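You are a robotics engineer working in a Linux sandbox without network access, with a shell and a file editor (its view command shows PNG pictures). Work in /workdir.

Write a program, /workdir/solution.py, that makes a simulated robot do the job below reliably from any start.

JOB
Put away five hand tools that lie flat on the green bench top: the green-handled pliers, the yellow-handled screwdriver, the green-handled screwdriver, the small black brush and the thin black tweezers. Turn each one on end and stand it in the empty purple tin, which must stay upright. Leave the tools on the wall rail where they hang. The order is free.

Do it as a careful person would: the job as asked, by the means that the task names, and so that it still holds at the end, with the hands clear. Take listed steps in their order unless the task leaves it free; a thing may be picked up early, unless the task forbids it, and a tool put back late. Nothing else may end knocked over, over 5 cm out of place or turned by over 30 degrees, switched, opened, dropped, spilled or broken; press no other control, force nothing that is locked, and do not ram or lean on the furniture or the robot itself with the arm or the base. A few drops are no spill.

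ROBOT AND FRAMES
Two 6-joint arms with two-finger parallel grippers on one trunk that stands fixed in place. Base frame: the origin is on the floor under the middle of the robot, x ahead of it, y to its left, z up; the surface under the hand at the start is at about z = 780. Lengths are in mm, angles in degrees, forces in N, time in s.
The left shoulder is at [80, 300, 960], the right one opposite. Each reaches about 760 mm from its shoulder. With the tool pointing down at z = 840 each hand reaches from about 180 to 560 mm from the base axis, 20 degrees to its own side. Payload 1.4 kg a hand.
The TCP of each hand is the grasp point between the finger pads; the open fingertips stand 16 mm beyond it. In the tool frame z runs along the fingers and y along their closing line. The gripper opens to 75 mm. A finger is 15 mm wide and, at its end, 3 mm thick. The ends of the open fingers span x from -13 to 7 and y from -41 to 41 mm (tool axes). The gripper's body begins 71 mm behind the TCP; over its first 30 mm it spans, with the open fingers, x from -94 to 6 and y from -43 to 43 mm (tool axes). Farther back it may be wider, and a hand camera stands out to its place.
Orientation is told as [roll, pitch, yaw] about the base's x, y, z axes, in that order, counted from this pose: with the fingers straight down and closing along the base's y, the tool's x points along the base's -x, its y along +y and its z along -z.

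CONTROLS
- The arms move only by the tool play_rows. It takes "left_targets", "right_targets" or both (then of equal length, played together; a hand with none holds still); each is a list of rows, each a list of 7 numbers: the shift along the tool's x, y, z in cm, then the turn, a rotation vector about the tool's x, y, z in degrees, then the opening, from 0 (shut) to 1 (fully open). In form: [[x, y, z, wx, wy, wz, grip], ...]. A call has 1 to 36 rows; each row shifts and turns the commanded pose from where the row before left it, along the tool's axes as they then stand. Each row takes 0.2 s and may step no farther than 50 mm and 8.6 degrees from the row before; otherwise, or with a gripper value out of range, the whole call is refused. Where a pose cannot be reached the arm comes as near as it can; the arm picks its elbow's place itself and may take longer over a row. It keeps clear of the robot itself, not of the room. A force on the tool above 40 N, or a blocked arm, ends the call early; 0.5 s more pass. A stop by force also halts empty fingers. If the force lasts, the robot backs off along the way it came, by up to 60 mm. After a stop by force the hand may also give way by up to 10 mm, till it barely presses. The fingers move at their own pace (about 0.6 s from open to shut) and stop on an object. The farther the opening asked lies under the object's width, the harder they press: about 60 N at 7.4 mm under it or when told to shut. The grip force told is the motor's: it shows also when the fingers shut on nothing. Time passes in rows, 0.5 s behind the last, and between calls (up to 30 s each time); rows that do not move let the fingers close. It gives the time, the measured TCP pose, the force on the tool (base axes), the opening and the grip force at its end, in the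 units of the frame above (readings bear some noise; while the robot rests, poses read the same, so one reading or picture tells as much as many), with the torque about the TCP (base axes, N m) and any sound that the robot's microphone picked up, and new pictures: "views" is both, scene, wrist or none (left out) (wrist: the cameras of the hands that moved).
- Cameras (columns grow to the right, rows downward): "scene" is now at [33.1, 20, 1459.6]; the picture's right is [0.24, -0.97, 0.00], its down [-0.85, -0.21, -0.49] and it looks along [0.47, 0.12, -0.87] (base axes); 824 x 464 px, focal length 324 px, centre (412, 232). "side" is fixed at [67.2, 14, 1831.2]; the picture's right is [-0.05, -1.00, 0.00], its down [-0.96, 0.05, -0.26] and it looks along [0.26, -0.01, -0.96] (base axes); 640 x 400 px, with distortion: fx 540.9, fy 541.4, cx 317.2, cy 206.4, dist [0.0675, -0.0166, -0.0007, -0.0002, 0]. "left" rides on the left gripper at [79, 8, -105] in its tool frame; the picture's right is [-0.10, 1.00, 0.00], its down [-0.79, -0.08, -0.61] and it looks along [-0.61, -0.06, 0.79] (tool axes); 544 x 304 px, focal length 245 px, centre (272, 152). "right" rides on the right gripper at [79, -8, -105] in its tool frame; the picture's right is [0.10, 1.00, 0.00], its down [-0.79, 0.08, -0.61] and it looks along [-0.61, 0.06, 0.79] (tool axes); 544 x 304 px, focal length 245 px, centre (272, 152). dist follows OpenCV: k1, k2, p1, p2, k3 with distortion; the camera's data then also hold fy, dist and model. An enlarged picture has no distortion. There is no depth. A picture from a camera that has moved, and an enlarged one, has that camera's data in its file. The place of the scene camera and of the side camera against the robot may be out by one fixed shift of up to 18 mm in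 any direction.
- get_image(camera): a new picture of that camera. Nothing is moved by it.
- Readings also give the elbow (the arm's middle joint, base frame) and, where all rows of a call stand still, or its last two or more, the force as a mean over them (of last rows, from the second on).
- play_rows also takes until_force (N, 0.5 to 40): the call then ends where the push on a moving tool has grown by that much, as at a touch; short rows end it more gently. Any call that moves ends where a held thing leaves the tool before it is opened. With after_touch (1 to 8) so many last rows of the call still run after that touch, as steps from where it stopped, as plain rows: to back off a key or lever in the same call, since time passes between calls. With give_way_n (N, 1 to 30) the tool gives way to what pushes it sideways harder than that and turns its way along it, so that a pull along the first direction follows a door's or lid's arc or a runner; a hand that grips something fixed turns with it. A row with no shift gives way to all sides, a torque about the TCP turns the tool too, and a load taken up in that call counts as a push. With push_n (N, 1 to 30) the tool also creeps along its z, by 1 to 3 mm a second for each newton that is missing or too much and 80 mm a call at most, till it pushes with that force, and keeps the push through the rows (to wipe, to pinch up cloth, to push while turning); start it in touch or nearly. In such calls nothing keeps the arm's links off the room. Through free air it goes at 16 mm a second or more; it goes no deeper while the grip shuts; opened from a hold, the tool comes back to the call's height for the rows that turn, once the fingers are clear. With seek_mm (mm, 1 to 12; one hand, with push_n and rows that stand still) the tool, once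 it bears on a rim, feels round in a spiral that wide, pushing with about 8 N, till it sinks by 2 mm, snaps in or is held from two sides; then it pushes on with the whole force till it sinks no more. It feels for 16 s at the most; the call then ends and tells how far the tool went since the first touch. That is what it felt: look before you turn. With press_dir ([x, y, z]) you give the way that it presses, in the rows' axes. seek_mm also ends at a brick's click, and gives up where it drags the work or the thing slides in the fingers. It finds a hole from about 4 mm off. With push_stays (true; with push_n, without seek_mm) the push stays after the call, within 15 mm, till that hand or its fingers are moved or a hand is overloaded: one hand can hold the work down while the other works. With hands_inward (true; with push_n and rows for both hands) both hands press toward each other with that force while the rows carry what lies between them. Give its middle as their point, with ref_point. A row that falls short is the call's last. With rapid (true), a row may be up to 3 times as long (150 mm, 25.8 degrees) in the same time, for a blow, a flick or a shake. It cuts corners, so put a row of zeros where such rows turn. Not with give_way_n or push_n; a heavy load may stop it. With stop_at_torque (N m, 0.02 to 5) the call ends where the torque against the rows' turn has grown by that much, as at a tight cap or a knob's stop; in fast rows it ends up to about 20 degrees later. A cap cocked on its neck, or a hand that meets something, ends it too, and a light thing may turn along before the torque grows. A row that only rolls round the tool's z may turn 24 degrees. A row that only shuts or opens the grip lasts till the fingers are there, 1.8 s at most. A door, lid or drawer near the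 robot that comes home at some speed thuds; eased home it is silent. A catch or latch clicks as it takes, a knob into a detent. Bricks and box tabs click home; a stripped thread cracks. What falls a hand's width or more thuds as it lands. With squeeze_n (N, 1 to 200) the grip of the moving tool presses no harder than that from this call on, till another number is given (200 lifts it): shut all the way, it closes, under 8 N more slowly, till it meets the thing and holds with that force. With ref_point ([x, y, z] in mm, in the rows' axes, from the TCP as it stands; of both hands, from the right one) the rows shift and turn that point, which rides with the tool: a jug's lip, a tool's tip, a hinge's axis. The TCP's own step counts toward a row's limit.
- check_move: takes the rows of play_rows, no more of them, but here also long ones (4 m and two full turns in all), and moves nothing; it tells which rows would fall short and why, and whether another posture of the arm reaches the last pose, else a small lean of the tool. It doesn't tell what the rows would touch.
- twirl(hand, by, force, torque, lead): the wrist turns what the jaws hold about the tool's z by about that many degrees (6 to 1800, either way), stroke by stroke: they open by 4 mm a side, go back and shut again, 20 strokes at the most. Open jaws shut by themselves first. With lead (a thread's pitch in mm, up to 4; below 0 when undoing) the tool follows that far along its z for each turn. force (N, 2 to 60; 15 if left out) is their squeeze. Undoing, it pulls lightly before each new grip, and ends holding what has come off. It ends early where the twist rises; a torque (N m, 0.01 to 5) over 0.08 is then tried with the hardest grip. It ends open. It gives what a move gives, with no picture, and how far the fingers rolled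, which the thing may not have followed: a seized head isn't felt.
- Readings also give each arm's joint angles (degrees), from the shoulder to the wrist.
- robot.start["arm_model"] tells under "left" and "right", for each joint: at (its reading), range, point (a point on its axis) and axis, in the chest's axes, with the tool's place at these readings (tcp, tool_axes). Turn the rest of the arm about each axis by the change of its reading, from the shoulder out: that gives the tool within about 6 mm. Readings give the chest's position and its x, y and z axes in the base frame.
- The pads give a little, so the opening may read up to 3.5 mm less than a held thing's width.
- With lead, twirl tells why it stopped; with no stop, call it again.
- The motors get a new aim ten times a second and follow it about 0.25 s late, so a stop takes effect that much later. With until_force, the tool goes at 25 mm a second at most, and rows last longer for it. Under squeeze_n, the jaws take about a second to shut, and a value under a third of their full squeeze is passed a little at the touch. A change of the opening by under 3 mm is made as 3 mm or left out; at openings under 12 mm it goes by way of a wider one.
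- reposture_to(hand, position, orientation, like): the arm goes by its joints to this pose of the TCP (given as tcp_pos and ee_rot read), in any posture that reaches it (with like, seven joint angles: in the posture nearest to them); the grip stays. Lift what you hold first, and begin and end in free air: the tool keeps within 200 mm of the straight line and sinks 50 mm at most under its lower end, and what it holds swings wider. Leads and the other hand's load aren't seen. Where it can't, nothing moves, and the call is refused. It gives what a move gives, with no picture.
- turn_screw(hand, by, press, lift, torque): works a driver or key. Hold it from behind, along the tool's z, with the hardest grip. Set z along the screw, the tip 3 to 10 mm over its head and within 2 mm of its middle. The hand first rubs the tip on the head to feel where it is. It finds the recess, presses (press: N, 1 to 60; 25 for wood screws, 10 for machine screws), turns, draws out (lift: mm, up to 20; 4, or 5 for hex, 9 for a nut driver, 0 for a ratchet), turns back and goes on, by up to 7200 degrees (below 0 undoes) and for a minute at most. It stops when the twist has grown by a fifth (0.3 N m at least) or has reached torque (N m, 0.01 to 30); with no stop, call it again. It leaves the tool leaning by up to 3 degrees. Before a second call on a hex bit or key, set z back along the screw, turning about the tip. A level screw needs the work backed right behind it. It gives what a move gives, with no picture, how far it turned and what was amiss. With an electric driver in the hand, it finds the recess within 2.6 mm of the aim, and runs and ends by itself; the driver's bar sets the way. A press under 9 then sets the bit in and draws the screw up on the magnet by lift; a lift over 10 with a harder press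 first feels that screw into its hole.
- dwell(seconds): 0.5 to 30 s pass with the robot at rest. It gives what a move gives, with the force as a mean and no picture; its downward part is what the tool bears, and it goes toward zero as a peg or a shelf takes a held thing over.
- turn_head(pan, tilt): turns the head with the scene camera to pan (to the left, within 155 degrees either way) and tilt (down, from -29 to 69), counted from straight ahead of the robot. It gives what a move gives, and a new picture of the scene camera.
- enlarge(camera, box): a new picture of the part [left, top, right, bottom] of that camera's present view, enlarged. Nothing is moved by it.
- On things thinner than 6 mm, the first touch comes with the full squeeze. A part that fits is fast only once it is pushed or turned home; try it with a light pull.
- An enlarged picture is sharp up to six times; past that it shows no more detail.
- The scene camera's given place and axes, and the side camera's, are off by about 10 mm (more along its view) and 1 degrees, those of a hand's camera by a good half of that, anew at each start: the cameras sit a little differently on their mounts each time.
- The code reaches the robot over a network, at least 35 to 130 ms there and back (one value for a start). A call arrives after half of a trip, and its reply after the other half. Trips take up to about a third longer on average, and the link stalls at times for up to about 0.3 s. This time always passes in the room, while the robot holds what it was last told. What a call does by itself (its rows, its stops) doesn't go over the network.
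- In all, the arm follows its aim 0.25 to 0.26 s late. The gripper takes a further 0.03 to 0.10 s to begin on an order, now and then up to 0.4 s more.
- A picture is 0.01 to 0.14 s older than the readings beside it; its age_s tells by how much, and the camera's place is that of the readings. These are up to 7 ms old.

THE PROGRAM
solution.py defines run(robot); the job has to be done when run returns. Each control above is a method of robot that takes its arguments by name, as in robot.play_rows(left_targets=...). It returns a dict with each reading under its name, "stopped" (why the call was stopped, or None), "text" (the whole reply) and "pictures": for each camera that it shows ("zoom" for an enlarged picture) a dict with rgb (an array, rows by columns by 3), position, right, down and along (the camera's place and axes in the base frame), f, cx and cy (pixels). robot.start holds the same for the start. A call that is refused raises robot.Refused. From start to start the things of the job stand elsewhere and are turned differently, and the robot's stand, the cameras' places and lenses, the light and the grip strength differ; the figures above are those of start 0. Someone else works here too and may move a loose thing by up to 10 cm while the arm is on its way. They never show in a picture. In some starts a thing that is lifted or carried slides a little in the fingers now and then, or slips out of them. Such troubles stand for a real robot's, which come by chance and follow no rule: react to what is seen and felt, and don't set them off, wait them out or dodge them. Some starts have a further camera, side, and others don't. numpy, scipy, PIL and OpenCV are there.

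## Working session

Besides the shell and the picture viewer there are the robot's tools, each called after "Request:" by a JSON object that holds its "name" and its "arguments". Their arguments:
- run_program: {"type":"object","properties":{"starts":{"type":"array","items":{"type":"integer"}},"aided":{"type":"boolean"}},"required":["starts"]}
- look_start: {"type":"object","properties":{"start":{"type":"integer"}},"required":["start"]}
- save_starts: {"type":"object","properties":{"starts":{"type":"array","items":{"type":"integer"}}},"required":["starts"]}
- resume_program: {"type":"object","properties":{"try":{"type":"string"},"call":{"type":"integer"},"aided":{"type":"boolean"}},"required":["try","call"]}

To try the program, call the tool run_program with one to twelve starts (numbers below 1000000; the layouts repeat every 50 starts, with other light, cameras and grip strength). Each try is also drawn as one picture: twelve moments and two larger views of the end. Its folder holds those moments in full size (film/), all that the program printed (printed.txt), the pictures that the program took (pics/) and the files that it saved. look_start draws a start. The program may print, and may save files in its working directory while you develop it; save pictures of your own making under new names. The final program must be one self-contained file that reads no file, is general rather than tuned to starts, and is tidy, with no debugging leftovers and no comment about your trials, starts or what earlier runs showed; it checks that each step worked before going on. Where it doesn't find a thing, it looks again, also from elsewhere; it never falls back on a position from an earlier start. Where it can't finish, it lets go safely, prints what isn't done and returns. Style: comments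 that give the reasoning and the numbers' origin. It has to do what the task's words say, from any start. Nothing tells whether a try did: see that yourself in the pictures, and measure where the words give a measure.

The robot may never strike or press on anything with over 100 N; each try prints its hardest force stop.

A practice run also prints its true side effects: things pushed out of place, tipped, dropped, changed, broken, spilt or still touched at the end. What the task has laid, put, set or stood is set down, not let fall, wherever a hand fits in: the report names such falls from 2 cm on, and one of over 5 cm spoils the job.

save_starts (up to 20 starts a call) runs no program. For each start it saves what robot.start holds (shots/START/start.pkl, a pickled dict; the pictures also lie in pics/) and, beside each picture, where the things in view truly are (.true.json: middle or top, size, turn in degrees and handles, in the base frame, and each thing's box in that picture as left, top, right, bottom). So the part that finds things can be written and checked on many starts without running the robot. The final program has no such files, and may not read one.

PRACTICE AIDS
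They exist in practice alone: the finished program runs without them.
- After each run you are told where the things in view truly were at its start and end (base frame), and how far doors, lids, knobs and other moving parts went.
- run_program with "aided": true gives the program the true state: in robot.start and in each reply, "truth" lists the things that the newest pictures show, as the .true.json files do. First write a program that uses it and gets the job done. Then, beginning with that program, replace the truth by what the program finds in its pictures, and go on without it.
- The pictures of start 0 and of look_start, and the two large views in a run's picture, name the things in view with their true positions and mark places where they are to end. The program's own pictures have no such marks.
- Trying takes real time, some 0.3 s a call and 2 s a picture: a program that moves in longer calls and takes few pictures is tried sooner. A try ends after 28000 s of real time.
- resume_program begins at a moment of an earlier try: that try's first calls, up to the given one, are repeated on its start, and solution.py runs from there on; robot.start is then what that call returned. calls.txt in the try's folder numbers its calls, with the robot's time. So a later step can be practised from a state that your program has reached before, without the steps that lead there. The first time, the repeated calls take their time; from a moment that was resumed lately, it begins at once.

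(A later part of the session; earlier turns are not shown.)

```bash
cd /workdir && cat build.sh && wc -l src/*.py && cat src/p1*.py src/p2*.py
```

```text
#!/bin/sh
# ./build.sh        -> solution.py with development hooks ; ./build.sh final -> without
cd /workdir; if [ "$1" = final ]; then cat src/p*.py > solution.py; else cat src/p*.py dev/debug.py $1 > solution.py; fi
python3 -m py_compile solution.py && python3 -m pyflakes solution.py 2>/dev/null; wc -l solution.py
  265 src/p1_base.py
  223 src/p2_calib.py
  242 src/p3_things.py
  312 src/p4_plan.py
  186 src/p5_arm.py
  362 src/p6_job.py
 1590 total
"""Stand five hand tools in the purple tin.

The arms' readings are out by millimetres and degrees, so the program first
matches the hand cameras against the head camera's map of the bench and fits a
model of those errors.  Then, tool by tool, it finds the tool, takes it near
one end, turns it upright, looks how it hangs in the fingers, lowers it to the
floor of the tin and lets it lean on the far rim, so that the near side stays
free for the next one.  Lengths are in mm, angles in degrees, forces in N.
"""
import itertools
from functools import cache, cached_property

import cv2
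import numpy as np
from scipy import ndimage
from scipy.spatial.transform import Rotation

BENCH = 780.0                       # height of the bench top, as the job gives it
NEAR, FAR, SIDE = 160, 800, 480     # the part of the bench that the hands can get at
TIN_RADIUS, TIN_BORE = 40.0, 36.0   # the tin's outside and inside, measured in pictures
RIM, FLOOR = BENCH + 115, BENCH + 3
X, Y, Z = np.eye(3)
DOWNWARD = np.diag([-1.0, 1.0, -1.0])   # tool axes at roll = pitch = yaw = 0


class Trouble(Exception):
    """A step did not work; the caller looks again and tries anew."""


class Stuck(Exception):
    """Nothing more can be tried."""


# ---------------------------------------------------------------- geometry

def unit(v):
    return v / np.linalg.norm(v)


def turn(vector):
    """Rotation matrix of a rotation vector in degrees."""
    return cv2.Rodrigues(np.radians(np.asarray(vector, float)))[0]


def rotation_vector(matrix):
    return np.degrees(cv2.Rodrigues(np.ascontiguousarray(matrix))[0].ravel())


def cross(u, v):
    return np.array([u[1] * v[2] - u[2] * v[1], u[2] * v[0] - u[0] * v[2], u[0] * v[1] - u[1] * v[0]])


def angle_about(axis, u, v):
    """The turn about a unit axis that takes u towards v."""
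    return np.degrees(np.arctan2(axis @ cross(u, v), u @ v - (axis @ u) * (axis @ v)))


def frame(axes=np.eye(3), origin=(0, 0, 0)):
    pose = np.eye(4)
    pose[:3, :3], pose[:3, 3] = axes, origin
    return pose


def nudge(x):
    """Pose of a shift x[:3] and a rotation vector x[3:]."""
    return frame(turn(x[3:]), x[:3])


def shifted(pose, by):
    return frame(pose[:3, :3], pose[:3, 3] + by)


def carry(pose, points):
    return np.asarray(points, float) @ pose[:3, :3].T + pose[:3, 3]


def disc(radius):
    return cv2.getStructuringElement(cv2.MORPH_ELLIPSE, (2 * radius + 1,) * 2)


def grow(mask, radius):
    """Dilates a mask, or erodes it for a radius below zero."""
    change = cv2.dilate if radius > 0 else cv2.erode
    return change(mask.astype(np.uint8), disc(abs(radius))) > 0


def blur(image, sigma):
    return cv2.GaussianBlur(image.astype(np.float32), (0, 0), sigma)


def climb(score, x, steps, halvings=4):
    """Pattern search for the top of score; rows of steps are the directions."""
    x, steps = np.array(x, float), np.array(steps, float)
    best = score(x)
    for _ in range(halvings):
        for _ in range(12):
            before = best
            for step in (*steps, *-steps):
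                trial = score(x + step)
                if trial > best:
                    best, x = trial, x + step
            if best == before:
                break
        steps = steps / 2
    return x, best


# ---------------------------------------------------------------- the arm's joints

class Chain:
    """Kinematics of one arm, from the axes that robot.start tells."""

    def __init__(self, start, side):
        model = start["arm_model"][side]
        chest = frame(np.array(start["chest axes"]).T, start["chest position"])
        self.real = [i for i, (low, high) in enumerate(model["range"]) if high > low]
        self.zero = np.array(model["at"])[self.real]
        self.low, self.high = np.array(model["range"])[self.real].T
        self.points = carry(chest, model["point"])[self.real]
        self.axes = np.array([unit(chest[:3, :3] @ model["axis"][i]) for i in self.real])
        self.home = chest @ frame(turn(rotation_vector(np.array(model["tool_axes"]).T)), model["tcp"])
        # The last degrees to a straight elbow add no reach, and rows fall short there.
        upper, fore = np.diff(self.points[1:4], axis=0)
        self.low[2] = self.zero[2] - angle_about(self.axes[2], upper, fore) + 10
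        # The last two axes meet at right angles; that point is the wrist.
        self.wrist = self.points[4] + self.axes[4] * (self.axes[4] @ (self.points[5] - self.points[4]))

    def links(self, q):
        """How far each link is carried from its place at the start."""
        moves, move = [], np.eye(4)
        for point, axis, angle in zip(self.points, self.axes, q - self.zero):
            rotation = turn(axis * angle)
            move = move @ frame(rotation, point - rotation @ point)
            moves.append(move)
        return moves

    def forward(self, q):
        return self.links(q)[-1] @ self.home

    def skeleton(self, q):
        """Shoulder, elbow, the forearm's end and the two ends of the wrist's motor."""
        moves = self.links(q)
        return np.vstack([carry(moves[i], self.points[i]) for i in (1, 2, 3)]
                         + [carry(moves[3], self.wrist + np.outer((-50, 50), self.axes[4]))])

    def inverse(self, pose):
        """Joint angles for a pose, elbow up, or None if it is too far away.

        The wrist lies in the plane of the three parallel axes, which gives the
        base joint; the roll axis then gives the wrist's yaw and pitch, and what
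        is left is a triangle of upper arm and forearm."""
        base, pitch, yaw, roll = self.axes[[0, 1, 4, 5]]
        foot, shoulder, elbow, knuckle = self.points[:4]
        move = pose @ np.linalg.inv(self.home)
        wrist = carry(move, self.wrist)
        swing = angle_about(base, self.wrist - foot, wrist - foot)
        back = turn(-swing * base)
        wrist, rest = foot + back @ (wrist - foot), back @ move[:3, :3]
        aim, level = rest @ roll, unit(roll - pitch * (roll @ pitch))
        across = np.clip(aim @ pitch, -1, 1)
        yawed = across * pitch + np.sqrt(1 - across ** 2) * level
        sway, tilt = angle_about(yaw, roll, yawed), angle_about(pitch, yawed, aim)
        spin = angle_about(roll, yaw, turn(-sway * yaw) @ turn(-tilt * pitch) @ rest @ yaw)
        reach = wrist - turn(tilt * pitch) @ (self.wrist - knuckle) - shoulder
        upper, fore = elbow - shoulder, knuckle - elbow
        cosine = (reach @ reach - upper @ upper - fore @ fore) / (2 * np.sqrt((upper @ upper) * (fore @ fore)))
        if abs(cosine) >= 1:
            return None
        bent = angle_about(pitch, upper, fore)
        bend = np.copysign(np.degrees(np.arccos(cosine)), bent) - bent
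        lift = angle_about(pitch, upper + turn(bend * pitch) @ fore, reach)
        return self.zero + [swing, lift, bend, (tilt - lift - bend + 180) % 360 - 180, sway, spin]

    def loads(self, q):
        """The hand's weight on each joint, as a lever in metres."""
        moves = self.links(q)
        weight = carry(moves[-1] @ self.home, (-40, 0, -90))    # middle of the gripper's body
        return np.array([cross(weight - carry(m, p), -Z) @ (m[:3, :3] @ a)
                         for m, p, a in zip(moves, self.points, self.axes)]) / 1000


# ---------------------------------------------------------------- pictures

class View:
    """One picture with its camera.  pose is the best known place of that camera."""

    def __init__(self, picture):
        self.rgb = picture["rgb"]
        # The given centre counts from the picture's corner, OpenCV from the first pixel's middle.
        self.lens = np.array([[picture["f"], 0, picture["cx"] - 0.5],
                              [0, picture.get("fy", picture["f"]), picture["cy"] - 0.5], [0, 0, 1]])
        if "dist" in picture:
            self.rgb = cv2.undistort(self.rgb, self.lens, np.array(picture["dist"], float))
        axes = np.column_stack([picture["right"], picture["down"], picture["along"]])
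        self.read = self.pose = frame(turn(rotation_vector(axes)), picture["position"])
        self.shape = self.rgb.shape[:2]
        self.open = np.ones(self.shape, bool)       # pixels that the robot itself does not hide

    def project(self, points, pose=None):
        pose = self.pose if pose is None else pose
        rays = (np.asarray(points, float) - pose[:3, 3]) @ pose[:3, :3] @ self.lens.T
        return rays[..., :2] / np.maximum(rays[..., 2:], 1.0)

    def on_bench(self, pixels, pose=None):
        pose = self.pose if pose is None else pose
        rays = np.column_stack([pixels, np.ones(len(pixels))]) @ np.linalg.inv(self.lens).T @ pose[:3, :3].T
        return pose[:3, 3] + rays * ((BENCH - pose[2, 3]) / rays[:, 2])[:, None]

    def plan(self, image, height=BENCH, cell=1):
        """An image of this camera laid on a level plane; rows run along x, columns along y."""
        corner = np.array([NEAR, -SIDE, height]) - self.pose[:3, 3]
        warp = self.lens @ self.pose[:3, :3].T @ np.column_stack([cell * Y, cell * X, corner])
        rows, columns = (FAR - NEAR) // cell, 2 * SIDE // cell
        laid = cv2.warpPerspective(image.astype(np.float32), warp, (columns, rows),
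                                   flags=cv2.INTER_LINEAR | cv2.WARP_INVERSE_MAP)
        laid[np.add.outer(warp[2, 1] * np.arange(rows), warp[2, 0] * np.arange(columns)) < 1 - warp[2, 2]] = 0
        return laid

    def sample(self, mask, points):
        """A mask's values behind points; False outside the picture."""
        u, v = np.rint(self.project(points)).astype(int).T
        inside = (u >= 0) & (v >= 0) & (u < self.shape[1]) & (v < self.shape[0])
        return inside & mask[v * inside, u * inside]

    def draw(self, solids):
        """Mask of convex solids, each given by its corners."""
        mask = np.zeros(self.shape, np.uint8)
        for corners in solids:
            cv2.fillConvexPoly(mask, cv2.convexHull(np.rint(self.project(corners)).astype(np.int32)), 1)
        return mask > 0

    @cached_property
    def colours(self):
        """Masks of colour classes.

        In logarithms of colour ratios the bench lies on a line, blue = 0.3 red,
        whatever the glare and shade; the green grips lie 0.3 off it.  Tint and
        brightness are counted from the bench's own, which takes out the cast."""
        log = np.log(blur(self.rgb, 0.7) + 6)
        light, red, blue = log[..., 1], log[..., 0] - log[..., 1], log[..., 2] - log[..., 1]
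        tint = blue - 0.3 * red
        mat = (red < -0.45) & (light > 4) & (tint > -0.25)
        if mat.sum() > 200:
            tint, light = tint - np.median(tint[mat]), light - np.median(light[mat])
        else:
            light = light - np.log(130)
        black = (light < -0.85) | (cv2.morphologyEx(light, cv2.MORPH_BLACKHAT, disc(2)) > 0.4)
        greenish = (red < -0.3) & ~black
        grip = greenish & (tint < -0.14)
        yellow = ~greenish & (blue < np.interp(light, (-0.8, -0.7, -0.1), (-9, -1.3, -0.5)))     # brown is dim and pale
        purple = (red > 0.12) & (blue > 0.3)
        grey = ~(greenish | yellow | purple)
        dark = grey & (light < -0.35)
        # Seen edge-on, the tweezers' leaves are thinner than a pixel; the shade between them shows all the same.
        shaded = dark | (cv2.morphologyEx(light, cv2.MORPH_BLACKHAT, np.ones((29, 29))) > 0.3)
        return {"bench": greenish & ~grip, "green": grip, "yellow": yellow, "purple": purple, "grey": grey,
                "shaded": shaded, "dull": grey & (light < 0), "white": grey & (light > 0.15),
                "inlaid green": grip | dark, "inlaid yellow": yellow | dark}

    @cached_property
    def bare(self):
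        """Bench, with the stains, crumbs and seams on it: marks under 7 mm are nothing to bump into."""
        distance = (self.pose[2, 3] - BENCH) / max(0.7, -self.pose[2, 2])
        radius = max(1, round(3.2 * self.lens[0, 0] / distance))
        return grow(grow(self.colours["bench"], radius), -radius)


# ---------------------------------------------------------------- self-calibration

# Where the hand camera's sight grazes the rounded tips of the open fingers, in the tool frame.
FINGERTIPS = np.array([[4.3, -39.0, 14.0], [4.3, 39.0, 14.0]])


@cache
def hand_solids(opening):
    """Fingers, slide and camera as convex solids in the tool frame, from side views of the hand."""
    profile = ((16, -5, 3), (0, -18, 8), (-24, -42, 16), (-46, -72, 24), (-71, -94, 24))    # z, back edge, thickness
    solids = [[(x, side * (opening / 2 + y), z) for z, back, thick in pair for x in (back, 7) for y in (0, thick)]
              for side in (-1, 1) for pair in zip(profile, profile[1:])]
    boxes = [((-94, -60), (side * opening / 2, side * (opening / 2 + 24)), (-46, -71)) for side in (-1, 1)]
    boxes += [((-94, 7), (-46, 46), (-60, -90)), ((-76, -12), (-32, 32), (-90, -165)),
              ((66, 99), (-20, 20), (-105, -138))]
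    return [np.array(s, float) for s in solids] + [np.array(list(itertools.product(*b)), float) for b in boxes]


def texture(view, fine):
    """Band-passed plan of a picture, and where it counts.

    The coarse one is ruled by the things on the bench.  The fine one keeps the
    bench's own mottling and marks alone, since these truly lie in its plane."""
    usable = view.plan(view.open & view.bare if fine else view.open) > 0.99
    rows, columns = np.ogrid[NEAR:FAR, -SIDE:SIDE]
    x, y, z = view.pose[:3, 3]
    usable &= np.hypot(rows - x, columns - y) < 1.5 * (z - BENCH)       # no grazing sight
    usable = grow(usable, -4)
    light = np.log(view.plan(view.rgb[..., 1]) + 10) * usable
    sharp, soft = (blur(light, s) / (blur(usable, s) + 1e-4) for s in (1.3, 6))
    return np.tanh((sharp - soft) * usable / (0.03 if fine else 0.12)), usable


def match_patches(plan, usable, chart, search, stride, half=24):
    """Pairs of bench points: where patches of a plan lie, and where the chart has them."""
    padded = cv2.copyMakeBorder(chart, search, search, search, search, cv2.BORDER_CONSTANT)
    cover = cv2.blur(usable.astype(np.float32), (2 * half, 2 * half))
    pairs = []
    for i, j in itertools.product(range(half, plan.shape[0] - half, stride), range(half, plan.shape[1] - half, stride)):
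        if cover[i, j] < 0.5:
            continue
        fit = cv2.matchTemplate(padded[i - half:i + half + 2 * search, j - half:j + half + 2 * search],
                                plan[i - half:i + half, j - half:j + half], cv2.TM_CCOEFF_NORMED)
        _, top, _, (u, v) = cv2.minMaxLoc(fit)
        if 0.3 < top < 0.999 and min(u, v) > 0 and max(u, v) < 2 * search:
            di, dj = ((b - a) / (2 * (2 * top - a - b) + 1e-9)      # top of a parabola
                      for a, b in ((fit[v - 1, u], fit[v + 1, u]), (fit[v, u - 1], fit[v, u + 1])))
            pairs.append((i, j, i + v + di - search, j + u + dj - search))
    return np.array(pairs).reshape(-1, 4) + (NEAR, -SIDE, NEAR, -SIDE)


def slopes(function, x, columns):
    """Value and forward-difference Jacobian of a function, for the given columns."""
    value = function(x)
    jacobian = np.zeros((len(value), len(x)))
    for column in columns:
        ahead = x.copy()
        ahead[column] += 0.01
        jacobian[:, column] = (function(ahead) - value) / 0.01
    return value, jacobian


class Calibration:
    """Where the head camera, the hands and their cameras truly are.

    x holds the head camera's error (6), and for each arm the joints' offsets
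    (6), the camera's error on its mount (6), the joints' sag under the hand's
    weight (6) and their play (6).  SPREAD is how large each may be, after the
    figures in the robot's description."""

    SPREAD = np.concatenate([[14] * 3, [1, 1, 2]] + 2 * [[1.5] * 6, [5] * 3, [1.2] * 3, [1.5] * 6, [0.25] * 6])

    def __init__(self, start):
        self.x = np.zeros(len(self.SPREAD))
        self.chains = {side: Chain(start, side) for side in ("left", "right")}
        self.blocks = {"left": slice(6, 30), "right": slice(30, 54)}
        self.mounts, self.sightings, self.tips = {}, [], {}
        self.charts = self.charted = self.chart_pose = None

    def error(self, side, loads, x=None):
        offset, _, sag, play = (self.x if x is None else x)[self.blocks[side]].reshape(4, 6)
        return offset + sag * loads + play * np.tanh(loads / 0.01)

    def hand(self, side, q):
        """True pose of the tool frame at joint readings q."""
        chain = self.chains[side]
        return chain.forward(q + self.error(side, chain.loads(q)))

    def joints(self, side, pose, margin=4):
        """Readings that put the tool frame at a pose, or None if there are none within the limits."""
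        chain = self.chains[side]
        q = chain.inverse(pose)
        if q is None:
            return None
        q = q - self.error(side, chain.loads(q))
        return q if (q > chain.low + margin).all() and (q < chain.high - margin).all() else None

    def mount(self, side, x=None):
        return self.mounts[side] @ nudge((self.x if x is None else x)[self.blocks[side]][6:12])

    def camera(self, side, q):
        return self.hand(side, q) @ self.mount(side)

    def head(self, read, x=None):
        x = self.x if x is None else x
        return frame(turn(x[3:6]) @ read[:3, :3], read[:3, 3] + x[:3])

    def chart(self, tiles):
        """Joins the head camera's pictures to the two charts that hand pictures are matched with."""
        self.charted, self.charts = tiles[0], []
        for tile in tiles:
            tile.pose = self.head(tile.read)
        for fine in (False, True):
            plans = [texture(tile, fine) for tile in tiles]
            self.charts.append(sum(p for p, _ in plans) / np.maximum(1, sum(u.astype(np.float32) for _, u in plans)))
        self.chart_pose = self.charted.pose

    def register(self, view, rough):
        """Pixels of a hand picture, with the chart's points that they show; None if they do not agree."""
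        first, x = view.pose, np.zeros(6)
        random = np.random.default_rng(0)
        spread = np.array([14, 14, 10, 4, 4, 4.0])

        def moved(x):
            return frame(turn(x[3:]) @ first[:3, :3], first[:3, 3] + x[:3])

        # Each stage: fine texture or not, search range, spacing of patches, tolerance.
        stages = ((False, 56, 24, 7.0), (False, 14, 22, 3.0))[0 if rough else 2:] + ((True, 9, 20, 1.5), (True, 4, 18, 1.2))
        for fine, search, stride, tolerance in stages:
            view.pose = moved(x)
            pairs = match_patches(*texture(view, fine), self.charts[fine], search, stride)
            if len(pairs) < 8:
                view.pose = first
                return None
            pixels = view.project(np.column_stack([pairs[:, :2], np.full(len(pairs), BENCH)]))
            miss, jacobian = slopes(lambda x: (view.on_bench(pixels, moved(x))[:, :2] - pairs[:, 2:]).ravel(), x, range(6))
            prior = np.diag((tolerance / 2 / spread) ** 2)

            def solve(rows):
                part = jacobian[rows]
                step = -np.linalg.solve(part.T @ part + prior, part.T @ miss[rows] + prior @ x)
                return step, np.linalg.norm((miss + jacobian @ step).reshape(-1, 2), axis=1)

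            trials = [solve((2 * random.choice(len(pairs), count)[:, None] + (0, 1)).ravel()) for count in (2, 3) * 100]
            step, gaps = max(trials, key=lambda t: np.maximum(0, 1 - (t[1] / tolerance) ** 2).sum())
            for _ in range(3):
                step, gaps = solve(np.repeat(gaps < tolerance, 2))
            x = x + step
        view.pose = first
        good = np.flatnonzero(gaps < tolerance)
        if len(good) < max(30, 0.4 * len(pairs)):
            return None
        good = good[::1 + len(good) // 60]
        points = np.column_stack([pairs[good, 2:], np.full(len(good), BENCH)])
        return pixels[good], self.charted.project(points, self.chart_pose)

    def learn(self, side, q, view, rough):
        """Takes in a hand picture; tells whether it could be matched."""
        match = self.register(view, rough)
        if match is not None:
            self.sightings.append((side, q, self.chains[side].loads(q), view, *match))
            self.fit()
        return match is not None

    def learn_all(self, tiles, shots):
        """Takes in the survey: the head's pictures, and for each side its joint readings with their pictures.

        Each match helps to place the other pictures, so those that failed get another go.
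        The last goes start from all round, in case the errors exceed the search range."""
        for side in shots:
            self.find_fingertips(side, [view for _, view in shots[side]])
        self.chart(tiles)
        waiting = {view: (side, q) for side in shots for q, view in shots[side]}
        for go, offset in enumerate((0 * X, 0 * X, 45 * X, -45 * X, 45 * Y, -45 * Y)):
            for view, (side, q) in list(waiting.items()):
                view.pose = shifted(self.camera(side, q), offset)
                if self.learn(side, q, view, rough=True):
                    del waiting[view]
                    self.chart(tiles)
            matches = min(sum(view not in waiting for _, view in shots[side]) for side in shots)
            if go > 0 and matches >= 4:
                break
        if matches < 2:
            raise Trouble("the hands' pictures do not match the head's")

    def find_fingertips(self, side, views):
        """The fingers are what is never green while the bench passes behind them."""
        never = blur(np.mean([v.colours["bench"] | v.colours["green"] for v in views], axis=0) == 0, 0.6) > 0.5
        _, labels, sizes, _ = cv2.connectedComponentsWithStats(never.astype(np.uint8))
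        rows, columns = np.nonzero(never & (sizes[labels, cv2.CC_STAT_AREA] > 4000))     # a finger fills 15000 pixels
        tips = []
        for guess in views[0].project(FINGERTIPS, self.mounts[side]):
            near = np.hypot(columns - guess[0], rows - guess[1]) < 55
            if not near.any():
                raise Trouble(f"the {side} hand's fingers were not made out")
            top = rows[near].min()
            tips.append((columns[near & (rows <= top + 1)].mean(), top - 0.5))
        self.tips[side] = (views[0], np.array(tips))
        self.fit()

    def fit(self):
        """Gauss-Newton on all matches so far, with the spreads as priors."""
        def sighting(x, side, q, loads, view, pixels, chart_pixels):
            camera = self.chains[side].forward(q + self.error(side, loads, x)) @ self.mount(side, x)
            points = self.charted.on_bench(chart_pixels, self.head(self.charted.read, x))
            # Neighbouring patches share their errors, so a picture counts as 12 points good to a pixel.
            return (view.project(points, camera) - pixels).ravel() * np.sqrt(12 / len(pixels))

        def fingertips(x, side, view, pixels):
            return (view.project(FINGERTIPS, self.mount(side, x)) - pixels).ravel() / 0.4

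        terms = [(sighting, s) for s in self.sightings] + [(fingertips, (s, *t)) for s, t in self.tips.items()]
        for _ in range(3):
            normal, pull = np.diag(self.SPREAD ** -2.0), self.x / self.SPREAD ** 2
            for function, data in terms:
                miss, jacobian = slopes(lambda x: function(x, *data), self.x, np.r_[:6, self.blocks[data[0]]])
                normal, pull = normal + jacobian.T @ jacobian, pull + jacobian.T @ miss
            step = np.linalg.solve(normal, pull)
            self.x = self.x - step
            if np.abs(step / self.SPREAD).max() < 0.15:
                break
```

```bash
cd /workdir && cat src/p3*.py
```

```text
# ---------------------------------------------------------------- the things and how to find them

def bar(colour, *sections, round_=False):
    """Convex pieces between sections (place along the tool, place across it, half width, half height)."""
    angles = np.radians(np.arange(0, 360, 45))
    ring = np.column_stack([np.cos(angles), np.sin(angles)]) if round_ else np.array([(1, 1), (1, -1), (-1, -1), (-1, 1)])
    rings = [np.column_stack([np.full(len(ring), s), ring * (wide, high) + (across, 0)])
             for s, across, wide, high in sections]
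    return [(colour, np.vstack(pair)) for pair in zip(rings, rings[1:])]


def mirrored(pieces):
    return pieces + [(colour, corners * (1, -1, 1)) for colour, corners in pieces]


class Tool:
    """A hand tool.  Its frame has x along it from one end, and z up as it lies.

    Outlines were measured in enlarged pictures.  A grip is (place along x,
    width there).  By an end grip it can be stood up, since the rest of it then
    reaches the tin's floor; other grips serve to move it on the bench.  lane is
    where its foot goes in the tin: away from the hand, and to the hand's left."""

    def __init__(self, name, pieces, axis_height, end_grips=(), other_grips=(), lane=(0, 0)):
        self.name, self.pieces, self.axis_height, self.lane = name, pieces, axis_height, lane
        self.end_grips, self.grips = end_grips, end_grips + other_grips
        self.rolls, self.skews = (0, -10, 10, -20, 20, -30, 30), (0,)       # the angles that a grip may have
        self.corners = np.vstack([corners for _, corners in pieces])
        self.length = self.corners[:, 0].max()
        self.colours = sorted({colour for colour, _ in pieces})
        self.plain = self.colours == ["shaded"]
        spine = []
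        for _, corners in pieces:
            first, last = (half.mean(axis=0) for half in np.split(corners, 2))
            spine.append(np.linspace(first, last, 2 + int(last[0] - first[0]) // 5))
        self.spine = np.vstack(spine)
        self.squeezed = self    # its shape in the fingers
        self.place = None       # x, y and heading where it was last seen lying

    def lying(self, x, y, heading):
        """Pose on the bench with its middle at x, y."""
        return frame(turn(Z * heading), (x, y, BENCH + self.axis_height)) @ frame(origin=-X * self.length / 2)

    def solids(self, pose):
        return [carry(pose, corners) for _, corners in self.pieces]


def screwdriver(colour, lane):
    pieces = (bar("grey", (88, 0, 2, 2), (161, 0, 1.7, 1.7), round_=True)
              + bar(f"inlaid {colour}", (13, 0, 9, 9), (56, 0, 9, 9), round_=True)
              + bar(colour, (0, 0, 6, 6), (13, 0, 9, 9), round_=True)
              + bar(colour, (56, 0, 9, 9), (72, 0, 7, 7), (88, 0, 8, 8), round_=True))
    return Tool(f"{colour}-handled screwdriver", pieces, 9, [(24, 19)], [(48, 19), (78, 18), (108, 4)], lane)


def make_tools():
    """In the order of putting away.

    The pliers are nearly as wide as the tin, so they get it empty.  Then short
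    goes before long, so that the fingers pass above what stands in it.  A hand
    that leans to the side would twist the flat pliers against the bench."""
    tweezers = Tool("tweezers", bar("shaded", (0, 0, 2, 4), (120, 0, 6, 4)), 4,
                    [(13, 3), (107, 5)], [(26, 3), (48, 4), (72, 5), (94, 5)], (-18, 0))
    tweezers.squeezed = Tool("tweezers", bar("shaded", (0, 0, 1.5, 4), (120, 0, 1.5, 4)), 4)
    tweezers.skews = (0, -15, 15, -30, 30)
    pieces = (bar("dull", (0, 0, 5.5, 4), (100, 0, 5.5, 4)) + bar("dull", (115, 0, 11, 4), (140, 0, 11, 4))
              + bar("white", (100, 0, 9.5, 4), (115, 0, 9.5, 4)))
    brush = Tool("brush", pieces, 5.5, [(20, 11), (118, 22)], [(50, 11), (80, 11)], (-20, 0))
    pieces = (bar("grey", (0, 0, 2.5, 3), (29, 0, 8.5, 4.5), (43, 0, 7, 4.5))
              + mirrored(bar("grey", (43, 3, 3, 2.5), (59, 14, 3, 2.5)))
              + mirrored(bar("green", *[(s, y, 5.5, 5.5) for s, y in
                                        ((59, 14), (85, 22.5), (112, 25.5), (132, 24), (145, 20.5))], round_=True)))
    pliers = Tool("pliers", pieces, 5.5, [(28, 17)], [], (-6, 0))
    pliers.rolls = (0,)
    return [pliers, tweezers, brush, screwdriver("green", (-22, 8)), screwdriver("yellow", (-22, -8))]


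class Outline:
    """Scores poses of a tool by the colours that its outline covers in a picture."""

    def __init__(self, tool, view, around, margin, before=None):
        """before: an older picture of the same camera; what had the colour already is no evidence."""
        self.tool, self.view = tool, view
        pixels = view.project(carry(around, tool.corners))
        depth = np.linalg.norm(carry(around, X * tool.length / 2) - view.pose[:3, 3])
        self.scale = view.lens[0, 0] / depth
        self.corner = np.clip(pixels.min(axis=0) - margin * self.scale, 0, np.array(view.shape[::-1]) - 2).astype(int)
        end = np.clip(pixels.max(axis=0) + margin * self.scale, self.corner + 2, view.shape[::-1]).astype(int)
        window = np.s_[self.corner[1]:end[1], self.corner[0]:end[0]]
        self.open, self.bench = view.open[window], view.colours["bench"][window]
        self.votes, self.thin = [], np.zeros(view.shape, bool)
        for colour in tool.colours:
            matches = view.colours[colour][window]
            if tool.plain and before is None:       # black that is wider than the tool is something else
                matches = matches & ~grow(grow(matches, -round(11 * self.scale)), round(13 * self.scale))
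                self.thin[window] = matches
            votes = np.where(matches, 1.0, np.where(self.bench, -1.0, -0.2))
            if before is not None:
                warp = view.lens @ view.read[:3, :3].T @ before.read[:3, :3] @ np.linalg.inv(before.lens)
                old = cv2.warpPerspective(before.colours[colour].astype(np.uint8), warp, view.shape[::-1])
                votes[(votes > 0) & (old[window] > 0)] = 0
            self.votes.append((votes * self.open).astype(np.float32))
        self.splits = np.cumsum([len(corners) for _, corners in tool.pieces])[:-1]

    def masks(self, pose):
        pixels = np.rint(8 * (self.view.project(carry(pose, self.tool.corners)) - self.corner)).astype(np.int32)
        masks = [np.zeros(self.open.shape, np.uint8) for _ in self.votes]
        for (colour, _), corners in zip(self.tool.pieces, np.split(pixels, self.splits)):
            cv2.fillConvexPoly(masks[self.tool.colours.index(colour)], cv2.convexHull(corners), 1, shift=3)
        return masks

    def score(self, pose):
        """Area that agrees less area that does not, in square millimetres."""
        return sum(cv2.mean(votes, mask)[0] * cv2.countNonZero(mask)
                   for votes, mask in zip(self.votes, self.masks(pose))) / self.scale ** 2

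    def tally(self, pose):
        """Areas within the outline that speak for and against the pose."""
        votes = np.concatenate([votes[mask > 0] for votes, mask in zip(self.votes, self.masks(pose))])
        return (votes > 0).sum() / self.scale ** 2, (votes < 0).sum() / self.scale ** 2

    def likeness(self, pose, near):
        """From 0 to 1: every colour fills its place and stops at its edge.

        From near, the picture cuts the tool off and shiny parts mirror the hand, so there the areas rule."""
        masks = self.masks(pose)
        whole = np.any(masks, axis=0)
        outside = ~grow(whole, round(self.scale) + 1) & self.open
        shares, areas = [], []
        for votes, mask in zip(self.votes, masks):
            body, rim = (mask > 0) & self.open, grow(mask, round(3 * self.scale) + 2) & outside
            if body.sum() > 12 and rim.any():
                shares.append(grow(votes > 0, 1 + near)[body].mean() * (1 - votes[rim].mean()) / 2)
                areas.append(body.sum())
        if not shares:
            return 0.0
        shown = self.view.sample(self.view.open, carry(pose, self.tool.spine)).mean()
        if near:
            return np.average(shares, weights=areas) * min(1, shown / 0.15)
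        return np.prod(shares) ** (1 / len(shares)) * min(1, shown / 0.5, self.open[whole].mean() / 0.5)

    def streak(self, pose):
        """Along a thin black tool, from 30 mm before it to 30 mm past it: 1 on black, -1 off it, 0 where hidden."""
        stations = np.arange(-30, self.tool.length + 30)
        points = carry(pose, [(s, y, z) for s in stations for z in (-3, 3) for y in range(-7, 8)])
        black = self.view.sample(self.thin, points).reshape(len(stations), 2, -1).any(axis=2).all(axis=1)
        shown = self.view.sample(self.view.open, points).reshape(len(stations), -1).all(axis=1)
        return shown * np.where(black, 1, -1)


def settle_tool(tool, view, guess, reach=4.0, near=False, firm=False):
    """Refines a place (x, y, heading) on the bench; gives it with its likeness.

    near: the view is a hand camera's.  firm: the guess is out mainly across the tool."""
    outline = Outline(tool, view, tool.lying(*guess), 30 + 4 * reach)

    def score(place):
        """A hand camera may see neither end of the tool; the guess holds where the picture says little."""
        return outline.score(tool.lying(*place)) - near * (place - guess) ** 2 @ (0.5, 0.5, 10 if firm else 0.5)

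    along, across, _ = turn(Z * guess[2]).T
    steps = [across, Z, across + 0.9 * Z, across - 0.9 * Z] + [along] * (not tool.plain)
    place, _ = climb(score, guess, reach * np.array(steps), 5)
    if not tool.plain:
        return place, outline.likeness(tool.lying(*place), near)
    # Its area says little about where it ends, so it is slid till it ends where the black does.
    slides = np.arange(-30, 31)
    fits = np.convolve(outline.streak(tool.lying(*place)), np.ones(int(tool.length)), "valid") - 0.1 * np.abs(slides)
    fits[firm & (np.abs(slides) > 2)] = -np.inf
    place, _ = climb(score, place + slides[fits.argmax()] * (turn(Z * place[2]) @ X), steps, 3)
    black = outline.streak(tool.lying(*place)) > 0
    runs_on = 0 if near else max(black[:24].mean(), black[-24:].mean())     # as a seam or a cable does
    return place, outline.likeness(tool.lying(*place), near) * (1 - runs_on / 3)


def search_tool(tool, view, cell=2):
    """The likeliest place of a tool in a picture and its likeness: a sweep of top views, then the outline."""
    height = BENCH + tool.axis_height
    plans = {c: view.plan(view.colours[c] & view.open, height, cell) for c in (*tool.colours, "bench")}
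    if tool.plain:      # with no colour of its own, it is told from hose and seam by ending
        dark = plans["shaded"] > 0.2
        _, labels, boxes, _ = cv2.connectedComponentsWithStats((dark & ~grow(grow(dark, -6), 8)).astype(np.uint8))
        plans["shaded"] *= (np.hypot(*boxes[:, 2:4].T) * cell < 1.4 * tool.length)[labels]
    half = int(tool.length / 2 + 14) // cell
    best = np.zeros(plans["bench"].shape, np.float32)
    headings = np.zeros(best.shape)
    for heading in range(0, 360, 5):
        pose = frame(turn(Z * heading)) @ frame(origin=-X * tool.length / 2)
        stamps = {c: np.zeros((2 * half + 1,) * 2, np.uint8) for c in tool.colours}
        for colour, corners in tool.pieces:
            cells = np.rint(8 * (carry(pose, corners)[:, 1::-1] / cell + half)).astype(np.int32)
            cv2.fillConvexPoly(stamps[colour], cv2.convexHull(cells), 1, shift=3)
        whole = np.any(list(stamps.values()), axis=0)
        stamps["bench"] = grow(whole, 4) & ~grow(whole, 2)
        shares = {c: np.maximum(0, cv2.filter2D(plans[c], -1, stamp / stamp.sum(), borderType=cv2.BORDER_CONSTANT))
                  for c, stamp in stamps.items()}
        fit = shares.pop("bench") * np.prod(list(shares.values()), axis=0) ** (1 / len(tool.colours))
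        headings[fit > best] = heading
        best = np.maximum(best, fit)
    found = []
    for _ in range(4):
        i, j = np.unravel_index(best.argmax(), best.shape)
        best[max(0, i - 12):i + 13, max(0, j - 12):j + 13] = 0
        found += [settle_tool(tool, view, (NEAR + cell * i, cell * j - SIDE, headings[i, j] + flip)) for flip in (0, 180)]
    return max(found, key=lambda f: f[1])


def circle(centre, radius, height, count=48):
    angles = np.linspace(0, 2 * np.pi, count, endpoint=False)
    return np.column_stack([centre[0] + radius * np.cos(angles), centre[1] + radius * np.sin(angles),
                            np.full(count, height)])


def search_tin(view):
    """Middle of the upright, open purple tin, or None: a bright ring at rim height on a purple wall."""
    bright = view.plan(view.colours["white"] & view.open, RIM)
    radius = np.hypot(*np.ogrid[-50:51, -50:51])
    band = (TIN_RADIUS + TIN_BORE) / 2
    ring, inside = np.abs(radius - band) < 1.6, np.abs(radius - band + 6) < 1.6
    fit = cv2.filter2D(bright, -1, ring / ring.sum() - inside / inside.sum())
    light = blur(view.rgb.min(axis=2), 0.8)

    def contrast(centre):
        """The rim is the bright line between its two edges."""
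        rim, inner, outer = (ndimage.map_coordinates(light, view.project(circle(centre, band + r, RIM, 120)).T[::-1], order=1)
                             for r in (0, -3, 3))
        return np.clip(2 * rim - inner - outer, -150, 300).mean()

    for _ in range(4):
        _, top, _, (j, i) = cv2.minMaxLoc(fit)
        if top < 0.3:
            break
        fit[max(0, i - 20):i + 21, max(0, j - 20):j + 21] = 0
        centre, _ = climb(contrast, (NEAR + i, j - SIDE), np.eye(2))
        wall = np.vstack([circle(centre, TIN_RADIUS, BENCH + h) for h in range(10, 100, 10)])
        facing = (wall[:, :2] - centre) @ unit(view.pose[:2, 3] - centre) > 0.4 * TIN_RADIUS
        shown = view.sample(view.open, wall[facing])
        if view.sample(view.colours["purple"], wall[facing][shown]).sum() >= 0.25 * shown.sum():
            return centre
    return None
```

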